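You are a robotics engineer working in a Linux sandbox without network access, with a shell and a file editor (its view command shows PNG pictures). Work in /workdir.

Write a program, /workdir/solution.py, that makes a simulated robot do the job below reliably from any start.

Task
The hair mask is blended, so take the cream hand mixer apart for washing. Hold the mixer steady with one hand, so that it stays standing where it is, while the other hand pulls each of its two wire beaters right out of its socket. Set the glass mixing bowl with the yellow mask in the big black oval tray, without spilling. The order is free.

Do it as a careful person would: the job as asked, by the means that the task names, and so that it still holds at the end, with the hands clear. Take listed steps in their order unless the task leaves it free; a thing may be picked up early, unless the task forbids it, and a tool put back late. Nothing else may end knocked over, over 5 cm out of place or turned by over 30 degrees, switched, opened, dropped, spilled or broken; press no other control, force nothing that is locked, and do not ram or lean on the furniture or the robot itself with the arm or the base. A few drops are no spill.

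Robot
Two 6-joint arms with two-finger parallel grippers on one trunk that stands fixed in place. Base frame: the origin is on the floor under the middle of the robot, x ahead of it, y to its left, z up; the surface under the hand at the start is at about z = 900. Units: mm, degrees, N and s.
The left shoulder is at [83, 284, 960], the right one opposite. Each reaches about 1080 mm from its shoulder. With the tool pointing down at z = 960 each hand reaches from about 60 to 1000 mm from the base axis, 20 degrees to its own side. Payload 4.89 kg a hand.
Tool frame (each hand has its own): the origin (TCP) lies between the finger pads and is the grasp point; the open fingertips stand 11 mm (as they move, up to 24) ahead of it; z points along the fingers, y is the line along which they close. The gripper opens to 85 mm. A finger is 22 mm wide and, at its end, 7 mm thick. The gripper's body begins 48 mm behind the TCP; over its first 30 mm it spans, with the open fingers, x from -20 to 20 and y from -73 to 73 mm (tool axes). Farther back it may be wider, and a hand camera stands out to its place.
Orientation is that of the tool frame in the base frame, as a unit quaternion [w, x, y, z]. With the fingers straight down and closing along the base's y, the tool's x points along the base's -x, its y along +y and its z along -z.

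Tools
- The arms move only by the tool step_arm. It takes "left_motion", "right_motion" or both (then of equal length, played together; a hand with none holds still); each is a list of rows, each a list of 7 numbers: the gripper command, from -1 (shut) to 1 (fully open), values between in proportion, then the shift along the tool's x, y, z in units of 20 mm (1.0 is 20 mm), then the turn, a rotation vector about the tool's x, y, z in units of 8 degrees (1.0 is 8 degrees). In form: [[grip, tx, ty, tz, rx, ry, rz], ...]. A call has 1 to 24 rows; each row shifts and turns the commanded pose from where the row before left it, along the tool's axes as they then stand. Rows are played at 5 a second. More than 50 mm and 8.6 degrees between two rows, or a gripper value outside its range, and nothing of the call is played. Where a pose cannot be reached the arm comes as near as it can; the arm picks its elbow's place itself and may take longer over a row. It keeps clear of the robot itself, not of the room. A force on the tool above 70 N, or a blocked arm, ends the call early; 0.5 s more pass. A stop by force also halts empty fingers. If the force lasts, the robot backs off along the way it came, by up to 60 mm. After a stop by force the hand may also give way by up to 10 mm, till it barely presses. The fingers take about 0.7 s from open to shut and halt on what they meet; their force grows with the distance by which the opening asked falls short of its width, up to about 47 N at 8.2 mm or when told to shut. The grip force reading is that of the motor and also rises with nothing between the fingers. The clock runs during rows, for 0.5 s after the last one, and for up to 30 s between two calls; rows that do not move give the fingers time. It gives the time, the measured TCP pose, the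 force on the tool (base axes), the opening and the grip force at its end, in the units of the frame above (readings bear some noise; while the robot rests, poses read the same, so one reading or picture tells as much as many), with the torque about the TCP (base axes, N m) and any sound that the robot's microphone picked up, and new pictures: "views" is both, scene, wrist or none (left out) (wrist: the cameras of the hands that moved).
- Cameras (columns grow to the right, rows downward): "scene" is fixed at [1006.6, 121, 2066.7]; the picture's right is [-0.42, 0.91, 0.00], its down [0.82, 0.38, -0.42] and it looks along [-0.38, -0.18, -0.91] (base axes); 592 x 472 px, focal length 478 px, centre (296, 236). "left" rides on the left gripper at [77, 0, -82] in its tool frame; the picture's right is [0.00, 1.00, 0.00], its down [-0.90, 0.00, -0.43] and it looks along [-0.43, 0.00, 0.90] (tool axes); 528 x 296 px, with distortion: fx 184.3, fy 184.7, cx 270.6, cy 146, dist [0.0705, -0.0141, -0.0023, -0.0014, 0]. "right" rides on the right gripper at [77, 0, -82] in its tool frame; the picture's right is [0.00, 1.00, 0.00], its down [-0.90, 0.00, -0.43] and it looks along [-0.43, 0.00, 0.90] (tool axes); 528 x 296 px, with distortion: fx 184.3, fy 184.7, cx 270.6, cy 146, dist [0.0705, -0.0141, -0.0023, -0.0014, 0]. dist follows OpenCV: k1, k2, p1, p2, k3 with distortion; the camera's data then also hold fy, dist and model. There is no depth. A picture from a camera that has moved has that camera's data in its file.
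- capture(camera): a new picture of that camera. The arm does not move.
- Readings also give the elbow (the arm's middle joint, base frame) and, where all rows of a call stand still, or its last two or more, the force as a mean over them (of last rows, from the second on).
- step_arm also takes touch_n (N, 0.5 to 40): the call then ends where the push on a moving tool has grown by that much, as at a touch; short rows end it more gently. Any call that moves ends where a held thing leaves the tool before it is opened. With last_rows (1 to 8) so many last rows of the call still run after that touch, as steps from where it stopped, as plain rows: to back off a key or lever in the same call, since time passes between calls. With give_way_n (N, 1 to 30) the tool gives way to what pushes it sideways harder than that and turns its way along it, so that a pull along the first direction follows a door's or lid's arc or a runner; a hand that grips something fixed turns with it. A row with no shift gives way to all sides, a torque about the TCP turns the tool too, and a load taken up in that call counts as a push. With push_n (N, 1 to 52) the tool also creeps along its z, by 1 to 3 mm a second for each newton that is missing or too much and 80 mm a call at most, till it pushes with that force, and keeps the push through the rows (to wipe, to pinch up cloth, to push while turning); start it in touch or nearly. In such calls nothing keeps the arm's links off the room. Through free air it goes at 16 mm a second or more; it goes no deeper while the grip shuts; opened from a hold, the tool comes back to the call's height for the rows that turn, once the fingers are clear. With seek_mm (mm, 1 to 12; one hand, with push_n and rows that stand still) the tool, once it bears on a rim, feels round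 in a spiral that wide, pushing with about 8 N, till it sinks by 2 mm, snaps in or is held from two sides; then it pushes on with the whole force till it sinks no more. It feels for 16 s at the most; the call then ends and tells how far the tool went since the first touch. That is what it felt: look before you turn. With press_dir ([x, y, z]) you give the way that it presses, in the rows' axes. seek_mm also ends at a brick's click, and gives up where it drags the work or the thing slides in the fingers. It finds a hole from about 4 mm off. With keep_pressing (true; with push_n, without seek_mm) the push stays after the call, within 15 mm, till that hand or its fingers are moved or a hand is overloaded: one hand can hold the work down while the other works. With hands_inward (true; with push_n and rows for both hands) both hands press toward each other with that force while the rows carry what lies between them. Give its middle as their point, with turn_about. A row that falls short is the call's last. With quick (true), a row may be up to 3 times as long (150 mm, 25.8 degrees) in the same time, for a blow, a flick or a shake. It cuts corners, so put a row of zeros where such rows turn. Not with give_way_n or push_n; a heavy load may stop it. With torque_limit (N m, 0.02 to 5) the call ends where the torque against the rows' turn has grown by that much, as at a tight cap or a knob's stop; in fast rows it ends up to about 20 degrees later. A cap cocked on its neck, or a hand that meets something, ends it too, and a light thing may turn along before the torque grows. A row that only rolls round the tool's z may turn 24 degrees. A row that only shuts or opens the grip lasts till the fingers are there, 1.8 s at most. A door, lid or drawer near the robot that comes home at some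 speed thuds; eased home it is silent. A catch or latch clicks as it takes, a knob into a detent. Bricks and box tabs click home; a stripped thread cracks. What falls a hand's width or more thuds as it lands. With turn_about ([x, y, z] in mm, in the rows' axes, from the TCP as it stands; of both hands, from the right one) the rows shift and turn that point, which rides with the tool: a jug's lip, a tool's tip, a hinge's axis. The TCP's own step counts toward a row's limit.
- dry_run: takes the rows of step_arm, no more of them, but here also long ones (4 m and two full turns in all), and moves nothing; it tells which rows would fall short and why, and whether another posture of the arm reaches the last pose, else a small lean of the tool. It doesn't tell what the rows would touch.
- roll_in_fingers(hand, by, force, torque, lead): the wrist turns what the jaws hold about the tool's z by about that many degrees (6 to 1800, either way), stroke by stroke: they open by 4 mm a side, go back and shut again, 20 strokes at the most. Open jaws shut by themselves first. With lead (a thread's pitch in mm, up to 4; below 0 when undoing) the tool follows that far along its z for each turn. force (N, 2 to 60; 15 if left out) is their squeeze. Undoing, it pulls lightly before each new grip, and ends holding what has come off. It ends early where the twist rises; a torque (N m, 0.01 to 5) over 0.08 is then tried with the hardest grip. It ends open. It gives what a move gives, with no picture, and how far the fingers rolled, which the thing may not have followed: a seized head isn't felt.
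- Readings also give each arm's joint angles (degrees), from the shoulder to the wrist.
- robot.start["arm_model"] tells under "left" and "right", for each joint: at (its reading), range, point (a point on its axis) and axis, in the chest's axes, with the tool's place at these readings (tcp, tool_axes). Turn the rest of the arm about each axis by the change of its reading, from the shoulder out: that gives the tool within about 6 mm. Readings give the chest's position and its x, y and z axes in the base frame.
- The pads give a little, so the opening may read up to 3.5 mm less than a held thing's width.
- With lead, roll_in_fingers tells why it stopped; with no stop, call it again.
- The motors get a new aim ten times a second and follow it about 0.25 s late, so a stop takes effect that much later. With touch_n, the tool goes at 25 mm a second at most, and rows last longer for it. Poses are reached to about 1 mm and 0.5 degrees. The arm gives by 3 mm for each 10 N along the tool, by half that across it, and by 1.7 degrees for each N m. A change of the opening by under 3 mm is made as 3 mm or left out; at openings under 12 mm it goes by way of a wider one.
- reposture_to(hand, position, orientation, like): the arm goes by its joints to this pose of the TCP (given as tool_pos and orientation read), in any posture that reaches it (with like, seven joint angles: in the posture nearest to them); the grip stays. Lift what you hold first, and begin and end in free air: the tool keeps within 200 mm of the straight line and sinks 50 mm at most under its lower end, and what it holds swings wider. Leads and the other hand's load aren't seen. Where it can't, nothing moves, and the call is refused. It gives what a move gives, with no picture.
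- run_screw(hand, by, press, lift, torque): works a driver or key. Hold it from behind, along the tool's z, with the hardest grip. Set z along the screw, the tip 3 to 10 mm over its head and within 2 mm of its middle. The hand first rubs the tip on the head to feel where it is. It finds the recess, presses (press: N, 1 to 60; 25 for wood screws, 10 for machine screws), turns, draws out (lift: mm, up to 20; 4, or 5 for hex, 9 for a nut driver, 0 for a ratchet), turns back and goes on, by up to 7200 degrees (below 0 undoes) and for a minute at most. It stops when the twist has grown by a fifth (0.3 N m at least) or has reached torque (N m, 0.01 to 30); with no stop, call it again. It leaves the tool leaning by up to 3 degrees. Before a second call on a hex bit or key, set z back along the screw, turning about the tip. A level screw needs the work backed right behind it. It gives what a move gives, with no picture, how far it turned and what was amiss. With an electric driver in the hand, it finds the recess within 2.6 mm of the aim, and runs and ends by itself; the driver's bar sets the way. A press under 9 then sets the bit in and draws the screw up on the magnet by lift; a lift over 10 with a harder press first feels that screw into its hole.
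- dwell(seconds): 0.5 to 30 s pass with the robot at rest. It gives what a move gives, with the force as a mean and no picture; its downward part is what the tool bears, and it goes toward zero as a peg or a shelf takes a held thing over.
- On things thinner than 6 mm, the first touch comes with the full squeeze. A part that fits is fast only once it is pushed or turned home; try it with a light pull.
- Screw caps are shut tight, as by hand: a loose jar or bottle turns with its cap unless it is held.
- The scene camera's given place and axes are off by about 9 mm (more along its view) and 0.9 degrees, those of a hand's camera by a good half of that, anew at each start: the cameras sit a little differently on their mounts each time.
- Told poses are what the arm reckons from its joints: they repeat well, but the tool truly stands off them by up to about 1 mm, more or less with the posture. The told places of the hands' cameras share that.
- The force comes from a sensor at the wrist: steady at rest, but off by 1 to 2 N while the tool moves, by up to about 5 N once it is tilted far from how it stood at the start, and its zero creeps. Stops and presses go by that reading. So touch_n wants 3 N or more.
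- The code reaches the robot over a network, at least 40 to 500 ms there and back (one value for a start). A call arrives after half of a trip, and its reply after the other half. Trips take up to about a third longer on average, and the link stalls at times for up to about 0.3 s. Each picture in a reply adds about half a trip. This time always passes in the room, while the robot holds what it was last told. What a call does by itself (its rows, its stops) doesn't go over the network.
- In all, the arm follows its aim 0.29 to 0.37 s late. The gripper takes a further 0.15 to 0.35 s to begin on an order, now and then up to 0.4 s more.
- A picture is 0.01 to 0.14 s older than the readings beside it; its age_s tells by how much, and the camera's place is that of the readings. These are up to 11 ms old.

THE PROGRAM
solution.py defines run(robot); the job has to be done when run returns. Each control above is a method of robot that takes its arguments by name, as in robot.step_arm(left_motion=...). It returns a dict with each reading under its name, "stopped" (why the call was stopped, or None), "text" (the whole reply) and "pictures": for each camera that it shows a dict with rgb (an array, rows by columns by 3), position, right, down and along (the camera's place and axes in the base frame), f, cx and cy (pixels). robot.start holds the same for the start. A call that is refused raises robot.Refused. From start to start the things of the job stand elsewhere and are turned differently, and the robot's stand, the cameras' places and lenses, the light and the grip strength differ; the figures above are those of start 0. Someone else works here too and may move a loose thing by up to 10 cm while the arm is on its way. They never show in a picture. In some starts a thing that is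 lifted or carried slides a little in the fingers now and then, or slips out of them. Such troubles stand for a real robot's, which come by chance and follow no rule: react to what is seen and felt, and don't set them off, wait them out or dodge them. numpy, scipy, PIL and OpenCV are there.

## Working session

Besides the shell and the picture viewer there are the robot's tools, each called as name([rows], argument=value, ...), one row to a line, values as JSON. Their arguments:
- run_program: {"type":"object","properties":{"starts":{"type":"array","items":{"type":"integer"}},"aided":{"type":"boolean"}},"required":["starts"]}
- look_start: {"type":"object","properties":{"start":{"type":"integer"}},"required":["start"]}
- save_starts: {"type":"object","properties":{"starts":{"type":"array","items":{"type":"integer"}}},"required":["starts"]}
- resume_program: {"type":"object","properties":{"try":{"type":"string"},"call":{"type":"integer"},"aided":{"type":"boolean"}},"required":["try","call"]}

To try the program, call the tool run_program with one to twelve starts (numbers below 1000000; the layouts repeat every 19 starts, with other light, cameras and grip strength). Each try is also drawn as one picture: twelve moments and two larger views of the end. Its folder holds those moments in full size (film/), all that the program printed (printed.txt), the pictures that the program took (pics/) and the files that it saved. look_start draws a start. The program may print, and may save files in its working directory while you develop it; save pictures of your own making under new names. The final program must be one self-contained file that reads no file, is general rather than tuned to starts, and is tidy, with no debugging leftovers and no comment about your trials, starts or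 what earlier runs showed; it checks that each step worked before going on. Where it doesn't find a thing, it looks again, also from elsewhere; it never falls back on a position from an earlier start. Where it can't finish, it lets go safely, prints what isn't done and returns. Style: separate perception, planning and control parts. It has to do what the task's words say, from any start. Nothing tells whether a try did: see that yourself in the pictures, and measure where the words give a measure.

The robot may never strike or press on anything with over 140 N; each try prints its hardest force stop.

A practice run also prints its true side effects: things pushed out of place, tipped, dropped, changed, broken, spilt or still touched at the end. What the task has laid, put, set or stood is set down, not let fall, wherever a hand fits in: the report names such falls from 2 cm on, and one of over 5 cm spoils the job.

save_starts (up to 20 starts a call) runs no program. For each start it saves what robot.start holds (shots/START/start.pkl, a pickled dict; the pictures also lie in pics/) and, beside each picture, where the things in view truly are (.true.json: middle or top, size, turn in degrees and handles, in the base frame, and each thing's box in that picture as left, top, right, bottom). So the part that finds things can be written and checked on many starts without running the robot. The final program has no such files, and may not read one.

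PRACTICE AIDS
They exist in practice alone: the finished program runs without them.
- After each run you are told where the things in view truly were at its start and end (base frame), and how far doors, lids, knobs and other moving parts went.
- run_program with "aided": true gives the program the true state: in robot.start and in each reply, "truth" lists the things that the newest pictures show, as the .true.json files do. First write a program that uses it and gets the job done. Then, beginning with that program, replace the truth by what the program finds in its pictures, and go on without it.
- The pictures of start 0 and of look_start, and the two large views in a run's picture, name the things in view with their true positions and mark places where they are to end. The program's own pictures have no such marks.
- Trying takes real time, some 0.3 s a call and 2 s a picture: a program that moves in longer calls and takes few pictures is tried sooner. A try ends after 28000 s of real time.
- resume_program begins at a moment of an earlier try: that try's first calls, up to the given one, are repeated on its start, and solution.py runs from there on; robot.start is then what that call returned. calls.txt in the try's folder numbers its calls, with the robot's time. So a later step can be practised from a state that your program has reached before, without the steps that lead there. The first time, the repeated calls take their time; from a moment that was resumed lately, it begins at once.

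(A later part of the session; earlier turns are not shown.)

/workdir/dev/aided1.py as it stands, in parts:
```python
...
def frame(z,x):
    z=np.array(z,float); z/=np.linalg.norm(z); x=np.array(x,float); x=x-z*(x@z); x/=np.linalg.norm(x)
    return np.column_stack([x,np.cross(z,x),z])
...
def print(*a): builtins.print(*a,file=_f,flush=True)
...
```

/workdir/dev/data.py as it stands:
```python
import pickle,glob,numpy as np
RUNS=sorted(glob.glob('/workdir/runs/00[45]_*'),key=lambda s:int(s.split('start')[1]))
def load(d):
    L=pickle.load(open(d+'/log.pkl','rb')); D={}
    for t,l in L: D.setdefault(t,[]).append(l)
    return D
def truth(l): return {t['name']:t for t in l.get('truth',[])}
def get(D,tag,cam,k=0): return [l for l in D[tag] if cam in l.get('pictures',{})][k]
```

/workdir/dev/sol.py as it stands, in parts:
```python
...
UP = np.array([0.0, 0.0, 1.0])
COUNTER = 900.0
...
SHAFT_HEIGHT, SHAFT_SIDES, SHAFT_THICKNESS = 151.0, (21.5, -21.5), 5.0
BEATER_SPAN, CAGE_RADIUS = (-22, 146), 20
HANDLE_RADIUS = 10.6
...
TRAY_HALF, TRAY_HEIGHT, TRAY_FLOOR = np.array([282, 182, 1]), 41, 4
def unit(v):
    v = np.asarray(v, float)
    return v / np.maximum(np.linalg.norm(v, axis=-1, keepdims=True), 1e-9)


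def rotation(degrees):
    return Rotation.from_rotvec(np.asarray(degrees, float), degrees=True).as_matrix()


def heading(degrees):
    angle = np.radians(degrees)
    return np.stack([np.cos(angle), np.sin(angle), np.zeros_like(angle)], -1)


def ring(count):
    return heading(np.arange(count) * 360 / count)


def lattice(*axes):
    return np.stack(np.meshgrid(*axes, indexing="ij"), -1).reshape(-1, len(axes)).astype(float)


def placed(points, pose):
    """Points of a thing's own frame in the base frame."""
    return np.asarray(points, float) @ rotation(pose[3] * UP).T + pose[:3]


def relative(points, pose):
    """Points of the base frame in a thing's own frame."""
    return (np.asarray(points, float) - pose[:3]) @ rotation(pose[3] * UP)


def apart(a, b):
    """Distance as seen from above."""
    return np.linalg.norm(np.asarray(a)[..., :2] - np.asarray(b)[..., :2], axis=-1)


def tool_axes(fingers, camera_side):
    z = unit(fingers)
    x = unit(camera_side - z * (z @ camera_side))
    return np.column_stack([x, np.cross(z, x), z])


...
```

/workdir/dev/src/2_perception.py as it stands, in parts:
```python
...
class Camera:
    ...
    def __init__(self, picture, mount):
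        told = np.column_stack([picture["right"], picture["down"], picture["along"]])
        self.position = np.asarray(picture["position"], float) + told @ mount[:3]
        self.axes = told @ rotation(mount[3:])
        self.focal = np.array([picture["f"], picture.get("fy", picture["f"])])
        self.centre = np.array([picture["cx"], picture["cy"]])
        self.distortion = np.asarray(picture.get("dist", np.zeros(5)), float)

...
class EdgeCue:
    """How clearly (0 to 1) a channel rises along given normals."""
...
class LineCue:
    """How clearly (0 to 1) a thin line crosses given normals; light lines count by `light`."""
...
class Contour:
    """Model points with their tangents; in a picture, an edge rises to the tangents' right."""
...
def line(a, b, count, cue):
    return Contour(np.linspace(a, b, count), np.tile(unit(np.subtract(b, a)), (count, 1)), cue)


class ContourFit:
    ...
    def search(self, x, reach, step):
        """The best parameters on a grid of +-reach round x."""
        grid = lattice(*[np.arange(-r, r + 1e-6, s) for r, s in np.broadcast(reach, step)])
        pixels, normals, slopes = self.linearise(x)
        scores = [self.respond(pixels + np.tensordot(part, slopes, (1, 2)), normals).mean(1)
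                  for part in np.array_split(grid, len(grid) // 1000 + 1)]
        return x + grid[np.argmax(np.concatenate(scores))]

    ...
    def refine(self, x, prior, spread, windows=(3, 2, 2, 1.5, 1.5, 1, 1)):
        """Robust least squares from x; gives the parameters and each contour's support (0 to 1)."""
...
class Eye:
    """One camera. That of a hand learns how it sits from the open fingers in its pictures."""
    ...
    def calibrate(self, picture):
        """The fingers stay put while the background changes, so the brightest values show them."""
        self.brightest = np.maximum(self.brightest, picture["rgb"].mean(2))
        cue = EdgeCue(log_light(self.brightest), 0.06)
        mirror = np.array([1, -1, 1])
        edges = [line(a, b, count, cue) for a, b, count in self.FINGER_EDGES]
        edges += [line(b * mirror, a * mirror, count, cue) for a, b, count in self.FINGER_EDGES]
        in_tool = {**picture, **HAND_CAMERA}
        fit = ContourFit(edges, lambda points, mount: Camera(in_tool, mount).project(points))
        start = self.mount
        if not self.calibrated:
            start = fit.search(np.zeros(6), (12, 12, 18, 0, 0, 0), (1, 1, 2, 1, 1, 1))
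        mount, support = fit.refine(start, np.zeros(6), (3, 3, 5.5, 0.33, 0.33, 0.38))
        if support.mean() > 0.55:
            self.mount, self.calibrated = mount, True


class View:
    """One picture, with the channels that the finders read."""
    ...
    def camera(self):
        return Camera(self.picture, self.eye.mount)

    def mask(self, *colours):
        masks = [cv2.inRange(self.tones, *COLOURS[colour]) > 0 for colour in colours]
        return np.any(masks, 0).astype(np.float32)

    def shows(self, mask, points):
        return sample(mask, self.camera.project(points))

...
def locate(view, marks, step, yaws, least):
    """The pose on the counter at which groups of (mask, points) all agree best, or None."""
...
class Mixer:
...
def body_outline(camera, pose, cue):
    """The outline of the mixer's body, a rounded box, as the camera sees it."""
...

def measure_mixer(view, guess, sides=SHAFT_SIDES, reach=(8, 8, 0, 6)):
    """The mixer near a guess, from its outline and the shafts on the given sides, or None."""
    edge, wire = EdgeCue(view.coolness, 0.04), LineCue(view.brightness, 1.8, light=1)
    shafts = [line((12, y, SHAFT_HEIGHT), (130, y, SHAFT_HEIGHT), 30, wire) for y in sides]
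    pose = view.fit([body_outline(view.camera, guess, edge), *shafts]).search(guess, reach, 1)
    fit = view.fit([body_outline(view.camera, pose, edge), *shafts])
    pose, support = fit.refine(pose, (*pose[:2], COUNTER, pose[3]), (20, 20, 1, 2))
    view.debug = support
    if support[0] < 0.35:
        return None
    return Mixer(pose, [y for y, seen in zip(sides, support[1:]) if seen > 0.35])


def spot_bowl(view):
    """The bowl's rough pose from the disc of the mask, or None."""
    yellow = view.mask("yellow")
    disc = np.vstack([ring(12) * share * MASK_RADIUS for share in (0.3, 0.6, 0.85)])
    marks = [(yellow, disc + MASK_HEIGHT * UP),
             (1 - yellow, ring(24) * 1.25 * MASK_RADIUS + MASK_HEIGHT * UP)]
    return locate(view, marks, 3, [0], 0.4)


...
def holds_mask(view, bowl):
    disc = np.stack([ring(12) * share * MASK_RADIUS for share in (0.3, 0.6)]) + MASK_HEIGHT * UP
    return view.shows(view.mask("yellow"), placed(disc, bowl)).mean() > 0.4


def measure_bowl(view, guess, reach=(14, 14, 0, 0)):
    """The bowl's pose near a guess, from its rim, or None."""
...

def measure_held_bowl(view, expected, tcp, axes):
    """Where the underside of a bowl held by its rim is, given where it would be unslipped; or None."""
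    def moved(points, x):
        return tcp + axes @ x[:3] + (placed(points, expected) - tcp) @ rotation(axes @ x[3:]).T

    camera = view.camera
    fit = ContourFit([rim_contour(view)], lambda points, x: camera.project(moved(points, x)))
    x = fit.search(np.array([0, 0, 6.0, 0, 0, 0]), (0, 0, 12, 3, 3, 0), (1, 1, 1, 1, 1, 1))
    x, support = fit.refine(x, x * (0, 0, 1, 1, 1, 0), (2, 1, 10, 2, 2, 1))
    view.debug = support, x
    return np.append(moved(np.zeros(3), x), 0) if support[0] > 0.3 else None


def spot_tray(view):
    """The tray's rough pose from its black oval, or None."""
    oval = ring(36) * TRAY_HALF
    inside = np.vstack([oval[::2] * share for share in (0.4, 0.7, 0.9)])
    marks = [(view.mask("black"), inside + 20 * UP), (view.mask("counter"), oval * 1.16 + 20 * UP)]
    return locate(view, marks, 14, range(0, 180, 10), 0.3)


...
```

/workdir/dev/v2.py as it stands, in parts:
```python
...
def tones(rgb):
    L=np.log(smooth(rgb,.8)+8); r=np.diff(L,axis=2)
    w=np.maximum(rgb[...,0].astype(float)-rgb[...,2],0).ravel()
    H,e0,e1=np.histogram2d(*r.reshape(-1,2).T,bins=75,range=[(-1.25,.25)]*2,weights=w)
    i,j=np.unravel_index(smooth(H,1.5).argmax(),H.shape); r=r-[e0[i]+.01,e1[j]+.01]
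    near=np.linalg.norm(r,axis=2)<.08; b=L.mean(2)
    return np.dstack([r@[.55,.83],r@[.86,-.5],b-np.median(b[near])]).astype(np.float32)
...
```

```bash
cd /workdir/dev && python - <<'E'
s=open('src/2_perception.py').read()
a=s.index("def measure_held_bowl("); b=s.index("def spot_tray(")
s=s[:a]+'''def mask_patch(view, bowl, shifts):
    """The look of the mask's surface, were the bowl shifted by each of the shifts."""
    disc = lattice(range(-70, 71, 2), range(-70, 71, 2), [MASK_HEIGHT])
    disc = placed(disc[apart(disc, (0, 0)) < 70], bowl)
    patches = view.shows(np.clip(view.tones[..., 1], 0.03, 0.12), disc + shifts[:, None])
    return unit(patches - patches.mean(1, keepdims=True))


def measure_slide(view, bowl, fingers, reference):
    """How far a held bowl has slid along the fingers since the reference patch; inf if it is gone."""
    slides = np.arange(-5, 30, 0.5)
    likeness = mask_patch(view, bowl, slides[:, None] * fingers) @ reference
    view.debug = likeness.max()
    return slides[likeness.argmax()] if likeness.max() > 0.55 else np.inf


def measure_beater(view, guess):
    """The pose of a beater that lies on the counter near a guess, or None."""
    wire = LineCue(view.brightness, 1.2, light=0.5)
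    fit = view.fit([line((-15, 0, 4), (70, 0, 13), 30, wire), line((80, 0, 14), (140, 0, 20), 20, wire)])
    pose = fit.search(guess, (0, 0, 0, 0), 1)
    pose, support = fit.refine(fit.search(pose, (20, 20, 0, 12), (2, 2, 1, 2)), guess, (10, 10, 1, 10))
    view.debug = support
    return pose if support.min() > 0.3 else None


'''+s[b:]
s=s.replace("""        start = self.mount
        if not self.calibrated:
            start = fit.search(np.zeros(6), (12, 12, 18, 0, 0, 0), (1, 1, 2, 1, 1, 1))
""","""        start = fit.search(np.zeros(6), (12, 12, 18, 0, 0, 0), (1, 1, 2, 1, 1, 1))
""").replace("""    pose = fit.search(guess, (0, 0, 0, 0), 1)
    pose, support = fit.refine(fit.search(pose, (20, 20, 0, 12), (2, 2, 1, 2)), guess, (10, 10, 1, 10))
""","""    pose = fit.search(guess, (20, 20, 0, 12), 2)
    pose, support = fit.refine(pose, guess, (10, 10, 1, 10))
""")
s+='''class Sight:
    """Takes pictures, keeps the hands' cameras calibrated and remembers their latest overviews."""

    def __init__(self, robot):
        self.robot = robot
        self.eyes = {name: Eye() for name in ("scene", "left", "right")}
        self.overviews = []
        self.first = [self.read(robot.start, name) for name in self.eyes]

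    def look(self, name):
        return self.read(self.robot.capture(camera=name), name)

    def read(self, reply, name):
        view = View(reply["pictures"][name], self.eyes[name])
        if name != "scene":
            if reply[f"{name}_width"] > 84.3:
                view.eye.calibrate(view.picture)
            if view.camera.position[2] > COUNTER + 370:
                self.overviews = self.overviews[-3:] + [view]
        return view


'''
open('src/2_perception.py','w').write(s)
E
cat > src/3_planning.py <<'E'
# ======================================================================================
# Planning
# ======================================================================================

CELL = 10
GRID = np.stack(np.meshgrid(*[np.arange(*span, CELL) for span in WORK_AREA], indexing="ij"), -1)

HANDLE_GRASP = (-92, 0, SHAFT_HEIGHT + 4)
SHAFT_GRASP_X, SHAFT_DEPTH = 55, 9
RIM_GRASP_RADIUS, RIM_GRASP_HEIGHT, RIM_GRASP_TILT = 78.5, 65, 23
CARRY_GAP, RIM_GAP = 15, 13


def viewpoint(target, camera_side, distance):
    """A tool pose, fingers down, whose camera has the target in clear view from above."""
    axes = tool_axes(-UP, camera_side)
    return target - axes @ (distance * unit((-0.24, 0, 1)) + HAND_CAMERA["position"]), axes


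def handle_grasp(mixer):
    return placed(HANDLE_GRASP, mixer), tool_axes(-UP, -heading(mixer[3]))


def shaft_grasp(mixer, side):
    return (placed((SHAFT_GRASP_X, side, SHAFT_HEIGHT + SHAFT_DEPTH), mixer),
            tool_axes(-UP, heading(mixer[3])))


@dataclass
class RimGrip:
    """A pinch on the bowl's wall: where round the rim, and to which side the hand's camera stands."""
    azimuth: float
    turn: int

    @property
    def axes(self):
        out, tilt = heading(self.azimuth), np.radians(RIM_GRASP_TILT)
        return tool_axes(-np.sin(tilt) * out - np.cos(tilt) * UP, self.turn * np.cross(out, UP))

    @property
    def offset(self):
        return RIM_GRASP_RADIUS * heading(self.azimuth) + RIM_GRASP_HEIGHT * UP

    @property
    def parts(self):
        """Outer finger, gripper and camera as discs: (offset from the bowl, radius, least height)."""
        out = heading(self.azimuth)
        return [(92 * out, 22, 30), (125 * out, 45, 80), (111 * out + 77 * self.axes[:, 0], 28, 115)]


def rim_distance(points, tray):
    """Distance of points from the tray's rim as seen from above; negative inside."""
    local = relative(np.dstack([points[..., 0], points[..., 1], 0 * points[..., 0]]), tray)
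    distance = apart(local[..., None, :], ring(120) * TRAY_HALF).min(-1)
    inside = apart(local / TRAY_HALF, (0, 0)) < 1
    return np.where(inside, -distance, distance).reshape(points.shape[:-1])


def underside_heights(route, tray):
    """The bowl goes low over the counter and the tray's floor, and higher only over the rim."""
    high = TRAY_HEIGHT + RIM_GAP
    return COUNTER + np.interp(rim_distance(route, tray), (-130, -95, 95, 130),
                               (TRAY_FLOOR + CARRY_GAP, high, high, CARRY_GAP))


def sits_in_tray(bowl, tray):
    return apart(relative(bowl[:3], tray) / TRAY_HALF, (0, 0)) < 0.3


class Surroundings:
    """The free room over the counter: a ray that ends on bare counter is free all along."""

    def __init__(self, views, bowl, tray, wires):
        self.sights = [(view, view.mask("counter", "yellow")) for view in views]
        self.own = (apart(GRID, bowl) < RIM_RADIUS + 8) | (rim_distance(GRID, tray) < 80)
        self.wires = np.zeros(GRID.shape[:2], bool)
        for point in wires:
            self.wires |= apart(GRID, point) < CAGE_RADIUS
        bare = ndimage.binary_opening(self.seen_free(0), np.ones((5, 5))) | self.own
        hull = cv2.convexHull(cv2.findNonZero(bare.astype(np.uint8)))
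        self.counter = cv2.fillConvexPoly(np.zeros(bare.shape, np.uint8), hull, 1) > 0
        self.clearances = {}

    def seen_free(self, height):
        points = np.dstack([GRID, np.full(GRID.shape[:2], COUNTER + height)])
        return np.max([view.shows(mask, points) for view, mask in self.sights], 0) > 0.5

    def clearance(self, height):
        """Signed distance to what stands that high. The counter's edge counts only low down."""
        if height not in self.clearances:
            taken = ~self.seen_free(height) & ~self.own
            if height > 5:
                taken = ndimage.binary_opening(taken, np.ones((2, 2)))
            if height > 2 * CAGE_RADIUS:
                taken &= ndimage.binary_erosion(self.counter, iterations=6)
            else:
                taken |= self.wires
            distance = ndimage.distance_transform_edt
            self.clearances[height] = CELL * (distance(~taken) - distance(taken))
        return self.clearances[height]

    def gaps(self, parts):
        """For each cell, the least gap round discs of (offset, radius, height) set there."""
        return np.min([ndimage.shift(self.clearance(height), -offset[:2] / CELL, order=1, mode="nearest")
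                       - radius for offset, radius, height in parts], 0)


def cell_of(point):
    cell = np.round((np.asarray(point)[:2] - GRID[0, 0]) / CELL).astype(int)
    return tuple(np.clip(cell, 0, np.subtract(GRID.shape[:2], 1)))


def cheapest_route(costs, start, goal):
    """The cheapest way over the grid, as points 25 mm apart, and its cost."""
    index = np.arange(costs.size).reshape(costs.shape)
    links = [(index[:-1], index[1:], 1), (index[:, :-1], index[:, 1:], 1),
             (index[:-1, :-1], index[1:, 1:], 1.41), (index[:-1, 1:], index[1:, :-1], 1.41)]
    a, b, length = (np.concatenate([part.ravel() for part in parts])
                    for parts in zip(*[np.broadcast_arrays(*link) for link in links]))
    weights = CELL * length * (costs.flat[a] + costs.flat[b]) / 2
    graph = sparse.csr_matrix((weights, (a, b)), shape=(costs.size, costs.size))
    totals, onward = csgraph.dijkstra(graph, False, index[cell_of(goal)], return_predecessors=True)
    cells = [index[cell_of(start)]]
    while onward[cells[-1]] >= 0:
        cells.append(onward[cells[-1]])
    way = np.vstack([start[:2], GRID.reshape(-1, 2)[cells[1:-1]], goal[:2]]).astype(np.float32)
    corners = cv2.approxPolyDP(way, 7, False)[:, 0]
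    lengths = np.append(0, np.cumsum(apart(corners[1:], corners[:-1])))
    at = np.linspace(0, lengths[-1], int(lengths[-1] // 25) + 2)[1:]
    return np.column_stack([np.interp(at, lengths, c) for c in corners.T]), totals[cells[0]]


def crowding(gaps):
    return (np.maximum(40 - gaps, 0) / 10) ** 2


def plan_carries(surroundings, bowl, goal):
    """Ways to grip the bowl and take it to the goal, as (grip, route), the roomiest first."""
    round_bowl = crowding(surroundings.gaps([(np.zeros(3), 62, 20), (np.zeros(3), RIM_RADIUS, 55)]))
    plans = []
    for grip in itertools.starmap(RimGrip, itertools.product(range(0, 360, 20), (1, -1))):
        if grip.axes[0, 0] < 0.2:
            gaps = surroundings.gaps(grip.parts)
            route, cost = cheapest_route(1 + round_bowl + crowding(gaps), bowl, goal)
            plans.append((cost + 100 * crowding(gaps[cell_of(bowl)]), grip, route))
    return [plan[1:] for plan in sorted(plans, key=lambda plan: plan[0])]


def plan_resting_places(surroundings, mixer, bowl, route):
    """Poses in which to lay a beater: on bare counter, off the bowl's way, the nearest first."""
    along = heading(mixer[3])
    across = np.cross(UP, along)
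    parts = [(x * along, 22, 2) for x in (*range(BEATER_SPAN[0], BEATER_SPAN[1], 28), 136)]
    parts += [(SHAFT_GRASP_X * along + y * across, 30, 55) for y in (-40, 40)]
    parts += [((SHAFT_GRASP_X + 77) * along, 30, 90)]
    off_route = np.min([apart(GRID + x * along[:2], point) for x in (BEATER_SPAN[0], 60, BEATER_SPAN[1])
                        for point in [bowl, *route]], 0) - RIM_RADIUS - 50
    gaps = np.minimum(surroundings.gaps(parts), off_route)
    costs = apart(GRID, mixer) + 40 * crowding(gaps)
    usable = (gaps > 10) & ((GRID - mixer[:2]) @ along[:2] > 100)
    return [np.array([*cell, COUNTER, mixer[3]]) for cell in GRID[usable][np.argsort(costs[usable])]]


E
cat > src/4_control.py <<'E'
# ======================================================================================
# Control
# ======================================================================================

SIDE = {"left": 1, "right": -1}
OTHER = {"left": "right", "right": "left"}
OPEN = 85
TRAVEL_HEIGHT = COUNTER + 235
NEUTRAL = tool_axes(-UP, np.array([-1.0, 0, 0]))


class Trouble(Exception):
    """A part of the job cannot be finished."""


class Arms:
    """Moves the hands along straight lines in the base frame."""

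    def __init__(self, robot):
        self.robot, self.reading = robot, robot.start
        self.opening = {hand: OPEN for hand in SIDE}

    def position(self, hand):
        return np.array(self.reading[f"{hand}_tool_pos"], float)

    def axes(self, hand):
        return Rotation.from_quat(np.roll(self.reading[f"{hand}_orientation"], -1)).as_matrix()

    def width(self, hand):
        return self.reading[f"{hand}_width"]

    def force(self, hand):
        return np.array(self.reading[f"{hand}_ft_force"], float)

    def row(self, hand, shift=(0, 0, 0), turn=(0, 0, 0)):
        return [self.opening[hand] / OPEN * 2 - 1, *(float(v) / 20 for v in shift),
                *(float(v) / 8 for v in turn)]

    def rows(self, hand, poses, stride, swing=8):
        """Rows that lead through poses of (position, axes), in steps of `stride` and `swing` at most."""
        position, axes = self.position(hand), self.axes(hand)
        rows = []
        for next_position, next_axes in poses:
            shift = next_position - position
            turn = Rotation.from_matrix(axes.T @ next_axes).as_rotvec(degrees=True)
            count = int(max(np.linalg.norm(shift) / stride, np.linalg.norm(turn) / swing)) + 1
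            rows += [self.row(hand, shift @ axes @ rotation(turn * i / count) / count, turn / count)
                     for i in range(count)]
            position, axes = next_position, next_axes
        return rows

    def play(self, hand, rows, **options):
        """Plays rows; tells whether they all ran."""
        for start in range(0, len(rows), 24):
            self.reading = self.robot.step_arm(**{f"{hand}_motion": rows[start:start + 24]}, **options)
            if self.reading["stopped"]:
                return False
        return True

    def follow(self, hand, points, axes=None, stride=45, **options):
        """Goes through points and comes to rest; tells whether the hand arrived."""
        axes = self.axes(hand) if axes is None else axes
        rows = self.rows(hand, [(point, axes) for point in points], stride) + [self.row(hand)] * 2
        return self.play(hand, rows, **options) and np.linalg.norm(self.position(hand) - points[-1]) < 10

    def move(self, hand, position, axes=None, **options):
        return self.follow(hand, [position], axes, **options)

    def reach_in(self, hand, position, axes):
        """The last stretch to a grasp, which ends at any touch; tells whether the hand arrived."""
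        return self.move(hand, position, axes, stride=15, touch_n=7)

    def touch_down(self, hand, depth):
        """Lowers what the hand holds until it bears on something; tells whether it did."""
        rows = self.rows(hand, [(self.position(hand) - depth * UP, self.axes(hand))], 3)
        return not self.play(hand, rows, touch_n=3)

    def grip(self, hand, opening):
        """Drives the fingers toward an opening; gives the width at which they stand."""
        self.opening[hand] = opening
        self.play(hand, [self.row(hand)])
        return self.width(hand)

    def withdraw(self, hand):
        """Draws the hand back along its fingers, up to the height at which it may travel."""
        rise = TRAVEL_HEIGHT - self.position(hand)[2]
        if rise > 20:
            fingers = self.axes(hand)[:, 2]
            self.move(hand, self.position(hand) + fingers / fingers[2] * rise)

    def legs(self, hand, position, axes):
        """A wide turn goes by way of the wrist's middle position."""
        if axes[:, 0] @ self.axes(hand)[:, 0] > -0.2:
            return [(position, axes)]
        return [((self.position(hand) + position) / 2, NEUTRAL), (position, axes)]

    def travel(self, hand, position, axes):
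        """Takes the empty hand over everything on the counter, and opens it; tells whether it arrived."""
        self.withdraw(hand)
        self.opening[hand] = OPEN
        rows = self.rows(hand, self.legs(hand, position, axes), 45) + [self.row(hand)] * 2
        arrived = self.play(hand, rows) and np.linalg.norm(self.position(hand) - position) < 10
        if self.width(hand) < OPEN - 0.7:
            self.grip(hand, OPEN)
        return arrived

    def park(self, hand):
        place = np.array([380, 580 * SIDE[hand], COUNTER + 350])
        if np.linalg.norm(self.position(hand) - place) > 20:
            self.travel(hand, place, NEUTRAL)

    def reaches(self, hand, position, axes):
        """Whether the hand could go there, with some reach to spare."""
        shoulder = np.array([83, 284 * SIDE[hand], position[2]])
        above = position + 20 * unit(position - shoulder) + 60 * UP
        poses = self.legs(hand, above, axes) + [(above - 60 * UP, axes)]
        reply = self.robot.dry_run(**{f"{hand}_motion": self.rows(hand, poses, 150, 30)})
        debug("dry", hand, position, {k: v for k, v in reply.items() if k not in ("pictures",)})
        return "short" not in reply["text"]


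E
cat > /workdir/solution.py <<'E'
import numpy as np
def run(robot):
    for rows in ([[1,0,0,2,0,0,0]], [[1,-10,0,2,0,0,0],[1,-25,0,2,0,0,0]], [[1,-10,20,2,0,0,0],[1,0,0,0,0,0,20]],[[1,0,22,0,0,0,0]]):
        r=robot.dry_run(right_motion=rows)
        print({k:v for k,v in r.items()})
    r=robot.capture(camera='left'); print(r.keys(), r['pictures'].keys())
E
```

```text
(no output)
```

run_program(starts=[0], aided=true)

```text
start 0: the program ran to its end; ended at 1 s after 5 calls; force stops 0; side effects: none; picture: runs/006_start0/film.png
truly, at the start (base frame, mm): hand mixer middle [604.0, 117.0, 988.0], turned -88.0 degrees; glass mixing bowl middle [625.0, 292.0, 937.0], turned 98.0 degrees; black tray top [808.0, -374.0, 904.0], turned -28.0 degrees; left beater middle [574.0, 242.0, 1051.0], turned 90.0 degrees; right beater middle [617.0, 242.0, 1051.0], turned 90.0 degrees; mixer eject button middle [595.0, 53.0, 1044.0], slid to -0.0 (shut 0.0, open 7.0); green lid of the storage pot middle [605.0, 485.0, 962.0], turned -84.0 degrees; white storage pot middle [605.0, 485.0, 933.0], turned -84.0 degrees; comb middle [360.0, -360.0, 902.0], turned -95.0 degrees
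truly, at the end (base frame, mm): hand mixer middle [604.0, 117.0, 988.0], turned -88.0 degrees; glass mixing bowl middle [625.0, 292.0, 937.0], turned 98.0 degrees; black tray top [808.0, -374.0, 904.0], turned -28.0 degrees; left beater middle [574.0, 242.0, 1051.0], turned 90.0 degrees; right beater middle [617.0, 242.0, 1051.0], turned 90.0 degrees; mixer eject button middle [595.0, 53.0, 1044.0], slid to -0.0 (shut 0.0, open 7.0); green lid of the storage pot middle [605.0, 485.0, 962.0], turned -84.0 degrees; white storage pot middle [605.0, 485.0, 933.0], turned -84.0 degrees; comb middle [360.0, -360.0, 902.0], turned -95.0 degrees
truly, parts that move: mixer eject button slides from 0 (shut) to 7 (open) mm: -0 at the start, -0 to -0 on the way, -0 at the end
[595.0, 53.0, 1044.0], 'moves': 'slides', 'axis': [0.0, 1.0, 0.0], 'now': -0.0, 'shut_open': [0.0, 7.0]}, {'name': 'green lid of the storage pot', 'centre': [605.0, 485.0, 962.0], 'size': [86.0, 86.0, 13.0], 'yaw': -84.0, 'tilt': 0, 'foot_top_z': [955.0, 968.0]}, {'name': 'white storage pot', 'centre': [605.0, 485.0, 933.0], 'size': [80.0, 80.0, 66.0], 'yaw': -84.0, 'tilt': 0, 'foot_top_z': [900.0, 966.0]}, {'name': 'comb', 'centre': [360.0, -360.0, 902.0], 'size': [175.0, 40.0, 4.0], 'yaw': -95.0, 'tilt': 0, 'foot_top_z': [900.0, 904.0]}], 'pictures': {}}
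{'stopped': None, 'text': 'right hand would fall short: row 1 (row 1: joint 3 at its end (1 is at the shoulder); short by 85.0 mm and 0.0 degrees; no clear posture reaches the last pose from here; it does with the tool turned by [30.0, 0.0, 0.0] degrees about the base axes)', 'right hand would fall short': 'row 1 (row 1: joint 3 at its end (1 is at the shoulder); short by 85.0 mm and 0.0 degrees; no clear posture reaches the last pose from here; it does with the tool turned by [30.0, 0.0, 0.0] degrees about the base axes)', 'truth': [{'name': 'hand mixer', 'centre': [604.0, 117.0, 988.0], 'size': [180.0, 102.0, 125.0], 'yaw': -88.0, 'tilt': 90, 'foot_top_z': [898.0, 1078.0], 'handles': [[595.0, 69.0, 959.0]]}, {'name': 'glass mixing bowl', 'centre': [625.0, 292.0, 937.0], 'size': [169.0, 166.0, 75.0], 'yaw': 98.0, 'tilt': 0, 'foot_top_z': [900.0, 975.0]}, {'name': 'black tray', 'top': [808.0, -374.0, 904.0], 'size': [309.0, 199.0], 'yaw': -28.0}, {'name': 'left beater', 'centre': [574.0, 242.0, 1051.0], 'size': [40.0, 40.0, 168.0], 'yaw': 90.0, 'tilt': 90, 'foot_top_z': [1031.0, 1071.0]}, {'name': 'right beater', 'centre': [617.0, 242.0, 1051.0], 'size': [39.0, 39.0, 168.0], 'yaw': 90.0, 'tilt': 90, 'foot_top_z': [1032.0, 1071.0]}, {'name': 'mixer eject button', 'centre': [595.0, 53.0, 1044.0], 'moves': 'slides', 'axis': [0.0, 1.0, 0.0], 'now': -0.0, 'shut_open': [0.0, 7.0]}, {'name': 'green lid of the storage pot', 'centre': [605.0, 485.0, 962.0], 'size': [86.0, 86.0, 13.0], 'yaw': -84.0, 'tilt': 0, 'foot_top_z': [955.0, 968.0]}, {'name': 'white storage pot', 'centre': [605.0, 485.0, 933.0], 'size': [80.0, 80.0, 66.0], 'yaw': -84.0, 'tilt': 0, 'foot_top_z': [900.0, 966.0]}, {'name': 'comb', 'centre': [360.0, -360.0, 902.0], 'size': [175.0, 40.0, 4.0], 'yaw': -95.0, 'tilt':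 0, 'foot_top_z': [900.0, 904.0]}], 'pictures': {}}
dict_keys(['stopped', 'text', 'taken', 'truth', 'pictures']) dict_keys(['left'])
```

```bash
cd /workdir/dev && python - <<'E'
s=open('src/4_control.py').read()
s=s.replace('''        debug("dry", hand, position, {k: v for k, v in reply.items() if k not in ("pictures",)})
        return "short" not in reply["text"]''','''        return f"{hand} hand would fall short" not in reply''')
open('src/4_control.py','w').write(s)
s=open('src/2_perception.py').read()
a=s.index("class Sight:")
s=s[:a]+'''class Sight:
    """Takes pictures, keeps the hands' cameras calibrated and remembers their latest overviews."""

    def __init__(self, robot, finger_width):
        self.robot, self.finger_width = robot, finger_width
        self.eyes = {name: Eye() for name in ("scene", "left", "right")}
        self.overviews = []
        self.first = [self.read(name, robot.start["pictures"][name]) for name in self.eyes]

    def look(self, name):
        return self.read(name, self.robot.capture(camera=name)["pictures"][name])

    def read(self, name, picture):
        view = View(picture, self.eyes[name])
        if name != "scene":
            if self.finger_width(name) > 84.3:
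                view.eye.calibrate(picture)
            if view.camera.position[2] > COUNTER + 370:
                self.overviews = self.overviews[-3:] + [view]
        return view


'''
open('src/2_perception.py','w').write(s)
E
cat > src/5_job.py <<'E'
# ======================================================================================
# The job
# ======================================================================================


class Job:
    def __init__(self, robot):
        self.arms = Arms(robot)
        self.sight = Sight(robot, self.arms.width)
        self.loaded = set()  # hands that have something in the air
        self.mixer = None
        self.laid = []
        self.bowl = self.tray = None

    # ---- Finding things ----

    def look_from(self, hand, position, axes):
        self.arms.travel(hand, position, axes)
        return self.sight.look(hand)

    def overview(self, hand, point):
        return self.look_from(hand, *viewpoint(np.array([*point[:2], COUNTER]), NEUTRAL[:, 0], 420))

    def lookouts(self, last_seen):
        """Views in which to search, from the handy ones to a sweep of the whole counter."""
        yield self.sight.look("scene")
        for hand in SIDE:
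            self.arms.park(hand)
        yield self.sight.look("scene")
        places = [] if last_seen is None else [last_seen]
        for place in places + list(lattice((450, 700), (-450, -150, 150, 450))):
            hand = "left" if place[1] > 0 else "right"
            self.arms.park(OTHER[hand])
            yield self.overview(hand, place)
            self.arms.park(hand)

    def search(self, finder, name, last_seen=None):
        for view in self.lookouts(last_seen):
            pose = finder(view)
            if pose is not None:
                return pose
        raise Trouble(f"the {name} was not found")

    def home_in(self, hand, name, guess, lookout, spot, measure):
        """Looks from the lookout that goes with a thing's pose, until the thing is seen where expected."""
        for _ in range(6):
            view = self.look_from(hand, *lookout(guess))
            rough = spot(view)
            pose = None if rough is None else measure(view, rough)
            debug("home", name, hand, guess, rough, pose, getattr(view, "debug", None), view.eye.calibrated, view.eye.mount)
            if pose is None:
                guess = self.search(spot, name, guess)
                self.arms.park(OTHER[hand])
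            elif view.eye.calibrated and apart(pose, guess) < 25:
                return pose, view
            else:
                guess = pose
        raise Trouble(f"the {name} could not be measured")

    # ---- The beaters ----

    def take_out_beaters(self):
        self.mixer = Mixer(self.search(spot_mixer, "mixer"), list(SHAFT_SIDES))
        self.bowl = self.search(spot_bowl, "bowl")
        self.tray = self.search(find_tray, "tray")
        holder = "right" if heading(self.mixer.pose[3])[1] > 0 else "left"
        puller = OTHER[holder]
        self.overview(puller, placed((330, 100 * SIDE[puller], 0), self.mixer.pose))
        self.inspect_mixer(holder)
        for _ in range(4):
            if self.hold_mixer(holder):
                for _ in SHAFT_SIDES:
                    if not self.move_beater(puller):
                        break
            self.arms.park(puller)
            self.let_go(holder, 50)
            self.inspect_mixer(holder)
            if not self.mixer.seated:
                return
        raise Trouble("a beater is still in its socket")

    def inspect_mixer(self, holder):
        """Measures the mixer from above its handle, where the shafts stand out against the counter."""
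        def lookout(pose):
            position, axes = handle_grasp(pose)
            return position + 90 * UP, axes

        pose, view = self.home_in(holder, "mixer", self.mixer.pose, lookout, spot_mixer, measure_mixer)
        self.mixer = Mixer(pose, seated_beaters(view, pose))
        debug("mixer", self.mixer, view.debug)

    def hold_mixer(self, hand):
        position, axes = handle_grasp(self.mixer.pose)
        self.arms.move(hand, position + 90 * UP, axes)
        self.arms.grip(hand, 55)
        self.arms.move(hand, position + 60 * UP, axes)
        return (self.arms.reach_in(hand, position, axes)
                and abs(self.arms.grip(hand, 0) - 2 * HANDLE_RADIUS) < 5)

    def surroundings(self):
        beaters = [placed((x, 0, 0), pose) for pose in self.laid for x in range(*BEATER_SPAN, 15)]
        return Surroundings(self.sight.overviews, self.bowl, self.tray, beaters)

    def move_beater(self, hand):
        """Pulls out the beater that is nearer to its resting place and lays it there."""
        if not self.mixer.seated:
            return False
        surroundings = self.surroundings()
        _, route = plan_carries(surroundings, self.bowl, self.tray)[0]
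        places = plan_resting_places(surroundings, self.mixer.pose, self.bowl, route)
        place = next((p for p in places[:200:5] if self.arms.reaches(hand, *laying_pose(p))), None)
        if place is None:
            raise Trouble("there is no free place for a beater")
        side = min(self.mixer.seated, key=lambda y: apart(placed((0, y, 0), self.mixer.pose), place))
        debug("place", place, side)
        if not (self.grasp_shaft(hand, side) and self.pull(hand)):
            self.let_go(hand, 28)
            return False
        self.mixer.seated.remove(side)
        self.lay_beater(hand, place)
        return True

    def grasp_shaft(self, hand, side):
        position, axes = shaft_grasp(self.mixer.pose, side)
        view = self.look_from(hand, position + 75 * UP, axes)
        pose = measure_mixer(view, self.mixer.pose, self.mixer.seated, reach=(4, 4, 0, 1))
        debug("shaft", pose, view.debug, view.eye.calibrated, view.eye.mount)
        if pose is not None and view.eye.calibrated and apart(pose, self.mixer.pose) < 7:
            position = (position + 2 * shaft_grasp(pose, side)[0]) / 3
        self.arms.grip(hand, 28)
        self.arms.move(hand, position + 50 * UP, axes)
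        if not self.arms.reach_in(hand, position, axes):
            return False
        self.arms.grip(hand, 0)
        return self.has_shaft(hand)

    def has_shaft(self, hand):
        return abs(self.arms.width(hand) - SHAFT_THICKNESS) < 3

    def pull(self, hand):
        """Draws the beater along its shaft until it hangs free."""
        along = self.arms.axes(hand)[:, 0]
        resting = self.arms.force(hand)
        for stroke in (46, 15, 15):
            rows = [self.arms.row(hand, (4, 0, 0))] * round(stroke / 4) + [self.arms.row(hand)] * 2
            if not (self.arms.play(hand, rows) and self.has_shaft(hand)):
                return False
            if abs((self.arms.force(hand) - resting) @ along) < 4:
                self.loaded.add(hand)
                return True
        return False

    def lay_beater(self, hand, place):
        position, axes = laying_pose(place)
        above = np.array([*position[:2], self.arms.position(hand)[2]])
        if self.arms.move(hand, above, axes):
            self.arms.move(hand, position + 16 * UP, axes)
        if not self.has_shaft(hand):
            self.loaded.discard(hand)
        self.let_go(hand, 28)
        pose = measure_beater(self.overview(hand, position), place)
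        debug("laid", pose)
        self.laid.append(place if pose is None else pose)
        if pose is None:
            print("A beater is out of its socket, but was not seen where it was to be laid.")

    def let_go(self, hand, opening):
        """Sets down what the hand has in the air, opens the fingers and draws them back."""
        if hand in self.loaded:
            self.arms.touch_down(hand, self.arms.position(hand)[2] - COUNTER - 15)
            self.loaded.discard(hand)
        if self.arms.width(hand) < opening:
            self.arms.grip(hand, opening)
        self.arms.withdraw(hand)

    # ---- The bowl ----

    def put_bowl_in_tray(self):
        for hand in SIDE:
            self.arms.park(hand) if hand == "left" else None
        if self.bowl is None:
            self.bowl = self.search(spot_bowl, "bowl")
        self.tray = self.search(find_tray, "tray", self.tray)
        carrier = "left" if self.tray[1] > 0 else "right"
        self.overview(carrier, (self.bowl + self.tray) / 2 - (200, 0, 0, 0))
        for _ in range(8):
            self.inspect_bowl(carrier)
            if sits_in_tray(self.bowl, self.tray):
                self.arms.park(carrier)
                self.tray = self.search(find_tray, "tray", self.tray)
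                if sits_in_tray(self.bowl, self.tray):
                    return
            hand, grip, route = self.choose_carry(carrier)
            self.arms.park(OTHER[hand])
            if self.grasp_bowl(hand, grip):
                self.carry_bowl(hand, grip, route)
            self.let_go(hand, 36)
            if hand != carrier:
                self.arms.park(hand)
        raise Trouble("the bowl could not be brought into the tray")

    def inspect_bowl(self, hand):
        def lookout(pose):
            return viewpoint(np.array([*pose[:2], COUNTER]) - 60 * unit([pose[0], pose[1] - 400 * SIDE[hand], 0]), NEUTRAL[:, 0], 400)

        self.bowl, _ = self.home_in(hand, "bowl", self.bowl, lookout, spot_bowl, measure_bowl)

    def choose_carry(self, carrier):
        """The hand, grip and route; a bowl beyond the carrier's reach is first brought nearer."""
        surroundings = self.surroundings()
        goal = self.tray
        for hand in (carrier, OTHER[carrier]):
            plans = plan_carries(surroundings, self.bowl, goal)
            for grip, route in plans:
                if self.arms.reaches(hand, self.bowl[:3] + grip.offset, grip.axes):
                    debug("carry", hand, grip, route[::4])
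                    return hand, grip, route
            goal = plans[0][1][:8][-1]
        raise Trouble("the bowl is out of reach")

    def grasp_bowl(self, hand, grip):
        """Closes in on the rim, looking twice on the way, and pinches it."""
        fingers = grip.axes[:, 2]
        if not self.arms.travel(hand, self.bowl[:3] + grip.offset - 185 * fingers, grip.axes):
            return False
        self.arms.grip(hand, 36)
        for distance in (70, 0):
            view = self.sight.look(hand)
            pose = measure_bowl(view, self.bowl, reach=(8, 8, 0, 0))
            debug("bowl", pose, view.debug)
            if pose is None:
                return False
            self.bowl = pose
            go = self.arms.move if distance else self.arms.reach_in
            if not go(hand, pose[:3] + grip.offset - distance * fingers, grip.axes):
                return False
        return holds_mask(self.sight.look(hand), self.bowl) and 1.5 < self.arms.grip(hand, 0) < 10

    def carry_bowl(self, hand, grip, route):
        """Carries the bowl leg by leg; stops where it has slid or the tray has been moved."""
        def hanging():
            return np.append(self.arms.position(hand) - grip.offset, 0)

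        reference = mask_patch(self.sight.look(hand), hanging(), np.zeros((1, 3)))[0]
        route = np.vstack([self.bowl[:2], route])
        self.loaded.add(hand)
        for leg in carry_legs(route, self.tray):
            if leg[:, 2].max() > COUNTER + TRAY_HEIGHT and self.tray_has_moved():
                break
            arrived = self.arms.follow(hand, leg + grip.offset, grip.axes, stride=28)
            view = self.sight.look(hand)
            slide = measure_slide(view, hanging(), grip.axes[:, 2], reference)
            debug("leg", leg[-1], arrived, slide, view.debug, self.arms.force(hand))
            self.bowl = hanging() * (1, 1, 0, 0) + (0, 0, COUNTER, 0)
            if slide == np.inf or self.arms.reading["stopped"]:
                self.loaded.discard(hand)
            if not arrived or slide > 5:
                break

    def tray_has_moved(self):
        tray = find_tray(self.sight.look("scene"))
        if tray is None or apart(tray, self.tray) < 25:
            return False
        self.tray = tray
        return True

    def stand_down(self):
        for hand in SIDE:
            self.let_go(hand, 36 if hand in self.loaded else 50)
        for hand in SIDE:
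            self.arms.park(hand)


def run(robot):
    job = Job(robot)
    parts = [("take the beaters out", job.take_out_beaters), ("set the bowl in the tray", job.put_bowl_in_tray)]
    for name, part in parts:
        try:
            part()
        except (Trouble, robot.Refused) as reason:
            print(f"Not done: {name} ({reason}).")
            job.stand_down()
    job.stand_down()
E
python - <<'E'
s=open('/workdir/dev/src/2_perception.py').read()
a=s.index("def measure_mixer("); b=s.index("def spot_bowl(")
s=s[:a]+'''def shaft_lines(view, sides):
    wire = LineCue(view.brightness, 1.8, light=1)
    return [line((12, y, SHAFT_HEIGHT), (130, y, SHAFT_HEIGHT), 30, wire) for y in sides]


def measure_mixer(view, guess, sides=SHAFT_SIDES, reach=(8, 8, 0, 5)):
    """The mixer's pose near a guess, from its outline and the shafts on the given sides, or None."""
    edge, shafts = EdgeCue(view.coolness, 0.04), shaft_lines(view, sides)
    pose = view.fit([body_outline(view.camera, guess, edge), *shafts]).search(guess, reach, 1)
    fit = view.fit([body_outline(view.camera, pose, edge), *shafts])
    pose, support = fit.refine(pose, (*pose[:2], COUNTER, pose[3]), (20, 20, 1, 2))
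    view.debug = support
    return pose if support[0] > 0.35 else None


def seated_beaters(view, mixer):
    """The sides on which a shaft is seen to stand out of the mixer."""
    _, support = view.fit(shaft_lines(view, SHAFT_SIDES)).refine(mixer, mixer, (1, 1, 1, 0.3), (1, 1))
    view.debug = support
    return [side for side, seen in zip(SHAFT_SIDES, support) if seen > 0.35]


'''+s[b:]
a=s.index("def spot_tray("); b=s.index("class Sight:")
s=s[:a]+'''def find_tray(view):
    """The tray's pose from its black oval and the outline of that against the counter, or None."""
    black, counter, oval = view.mask("black"), view.mask("counter"), ring(72) * TRAY_HALF
    inside = np.vstack([oval[::4] * share for share in (0.4, 0.7, 0.9)])
    marks = [(black, inside + 20 * UP), (counter, oval[::2] * 1.16 + 20 * UP)]
    guess = locate(view, marks, 14, range(0, 180, 10), 0.5)
    if guess is None:
        return None
    tangents = unit(np.roll(oval, -1, 0) - np.roll(oval, 1, 0))
    fit = view.fit([Contour(oval + (TRAY_HEIGHT - 5) * UP, tangents, EdgeCue(counter - black, 0.3))])
    pose = fit.search(guess, (36, 36, 0, 12), (4, 4, 1, 2))
    pose, support = fit.refine(pose, pose, (30, 30, 0.1, 10), windows=(4, 3, 3, 3))
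    view.debug = support
    return pose if support[0] > 0.42 else None


'''+s[b:]
open('/workdir/dev/src/2_perception.py','w').write(s)
s=open('/workdir/dev/src/3_planning.py').read()
s=s.replace('''@dataclass
class RimGrip:''','''def laying_pose(place):
    """The tool's pose when a beater touches down at a place, its cage tilted up as it will lie."""
    along, tilt = heading(place[3]), np.radians(8)
    return placed((SHAFT_GRASP_X, 0, 24), place), tool_axes(np.sin(tilt) * along - np.cos(tilt) * UP, along)


@dataclass
class RimGrip:''')
a=s.index("def underside_heights("); b=s.index("def sits_in_tray")
s=s[:a]+'''def carry_legs(route, tray):
    """Places of the bowl's underside, in legs that end low: it goes high only over the tray's rim."""
    high, low = TRAY_HEIGHT + RIM_GAP, TRAY_FLOOR + CARRY_GAP
    heights = np.interp(rim_distance(route, tray), (-130, -95, 95, 130), (low, high, high, CARRY_GAP))
    ends = [1]
    for i in range(2, len(route)):
        if heights[i - 1] <= low and (i - ends[-1] >= 7 or heights[i] > low):
            ends.append(i)
    return np.split(np.column_stack([route, COUNTER + heights]), ends)


'''+s[b:]
open('/workdir/dev/src/3_planning.py','w').write(s)
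E
cat > hook.py <<'E'


# ---- development only ----
import pickle as _pickle, traceback as _tb
np.set_printoptions(precision=1, suppress=True, linewidth=200)
_dbg = None
def debug(*a):
    global _dbg
    _dbg = _dbg or open("dbg.txt", "w")
    with np.printoptions(precision=2):
        print(*a, file=_dbg, flush=True)
class _Spy:
    def __init__(s, r): s._r = r; s.start = r.start; s.Refused = r.Refused; s.log = [("start", {}, r.start)]
    def __getattr__(s, n):
        def call(**k):
            L = getattr(s._r, n)(**k); s.log.append((n, k, L))
            if n == "step_arm":
                for h in ("left", "right"):
                    if h + "_motion" in k:
                        debug("   #%d" % (len(s.log) - 1), h, len(k[h + "_motion"]), "t", L["clock"], L[h + "_tool_pos"], "F", L[h + "_ft_force"], "w", L[h + "_width"], L["stopped"] or "")
            elif n == "capture": debug("   #%d" % (len(s.log) - 1), "capture", k["camera"])
            else: debug("   #%d" % (len(s.log) - 1), n, L["text"][:100])
            return L
        return call
_run = run
def run(robot):
    spy = _Spy(robot)
    try: _run(spy)
    finally: _pickle.dump(spy.log, open("log.pkl", "wb"))
E
cat > build.sh <<'E'
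#!/bin/bash
cd /workdir/dev; cat src/[1-9]_*.py > sol.py; cat sol.py hook.py > /workdir/solution.py
E
./build.sh && cat > v5.py <<'E'
import sol
from sol import *
from data import *
import time,sys
np.set_printoptions(precision=1,suppress=True,linewidth=180)
M=np.load('M.npy'); ims=[]
for k in map(int,sys.argv[1:]):
    D=load(RUNS[k]); Tr=truth(D['start'][0]); s=np.array(Tr['hand mixer']['centre'])+[-8.5,63,63]; pose=np.array([s[0],s[1],900,90]); b=np.array([*Tr['glass mixing bowl']['centre'][:2],900,0]); tr=np.array([*Tr['black tray']['top'][:2],900,-28])
    E={'left':Eye(),'right':Eye()}; E['left'].mount=M[2*k]; E['right'].mount=M[2*k+1]
    vs=[View(get(D,t,h)['pictures'][h],E[h]) for t,h in [('start','left'),('start','right'),('survey2','left'),('right aside','right')]]
    t=time.time(); S=Surroundings(vs,b,tr,[]); P=plan_carries(S,b,tr); print(time.time()-t,b-pose,[(g.azimuth,g.turn) for g,r in P[:6]])
    pl=plan_resting_places(S,pose,b,P[0][1]); print(time.time()-t,len(pl),pl[0]-pose); print([l[:,2] for l in carry_legs(np.vstack([b[:2],P[0][1]]),tr)])
    im=np.dstack([(S.clearance(h)<0)*200 for h in (2,30,80)]).astype(np.uint8); im[~S.counter]+=40; im=cv2.resize(im,None,fx=5,fy=5,interpolation=0)
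    q=lambda p:(int((p[1]+805)/2),int((p[0]-95)/2))
    for p in P[0][1]: cv2.circle(im,q(p),2,(0,255,255),-1)
    cv2.circle(im,q(b),41,(0,255,255),1); cv2.line(im,q(placed((-22,0,0),pl[0])),q(placed((146,0,0),pl[0])),(255,255,0),3)
    for o,r,h in P[0][0].parts: cv2.circle(im,q(b[:3]+o),r//2,(255,0,255),1)
    ims.append(im)
cv2.imwrite('../tmp/a.png',np.vstack([np.hstack(ims[:2]),np.hstack(ims[2:])])[...,::-1])
E
python v5.py 0 3 4 6
```

```text
0.30008912086486816 [-18.5 147.    0.  -90. ] [(140, -1), (160, -1), (180, 1), (180, -1), (200, 1), (220, 1)]
0.36916637420654297 670 [-235.5  230.     0.     0. ]
[array([915.]), array([915., 915., 915., 915., 915., 915., 915.]), array([915., 915., 915., 915., 915., 915., 915.]), array([915., 915., 915., 915., 915., 915.]), array([920.8, 947.1, 954. , 954. , 954. , 954. , 954. , 954. , 954. , 954. , 948.3, 930.2, 919. ]), array([919., 919., 919., 919.])]
0.259127140045166 [  0.5 127.    0.  -90. ] [(220, 1), (160, -1), (340, 1), (0, 1), (140, -1), (0, -1)]
0.33788204193115234 260 [134.5 400.    0.    0. ]
[array([915.]), array([915., 915., 915., 915., 915., 915., 915.]), array([915., 915., 915., 915., 915., 915., 915.]), array([915., 915., 915., 915., 915., 915., 915.]), array([915., 915., 915., 915., 915.]), array([923.9, 943. , 954. , 954. , 954. , 954. , 954. , 954. , 954. , 954. , 954. , 947.4, 929.5, 919. ]), array([919., 919., 919., 919.])]
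0.23126482963562012 [ 58.5 130.    0.  -90. ] [(160, -1), (180, 1), (200, 1), (180, -1), (320, 1), (140, -1)]
0.30417776107788086 442 [-225.5  230.     0.     0. ]
[array([915.]), array([915., 915., 915., 915., 915., 915., 915.]), array([915., 915., 915., 915., 915., 915., 915.]), array([915., 915., 915., 915., 915., 915., 915.]), array([915., 915.]), array([924.8, 950.9, 954. , 954. , 954. , 954. , 954. , 954. , 954. , 954. , 947.5, 929.6, 919. ]), array([919., 919., 919., 919.])]
0.2288062572479248 [ 77.5 121.    0.  -90. ] [(160, -1), (180, -1), (0, 1), (140, -1), (60, -1), (200, 1)]
0.3020050525665283 378 [-135.5  280.     0.     0. ]
[array([915.]), array([915., 915., 915., 915., 915., 915., 915.]), array([915., 915., 915., 915., 915., 915., 915.]), array([915., 915., 915., 915., 915., 915., 915.]), array([915., 915., 915.]), array([927.1, 953. , 954. , 954. , 954. , 954. , 954. , 954. , 954. , 954. , 946.9, 929.2, 919. ]), array([919., 919., 919., 919.])]
```

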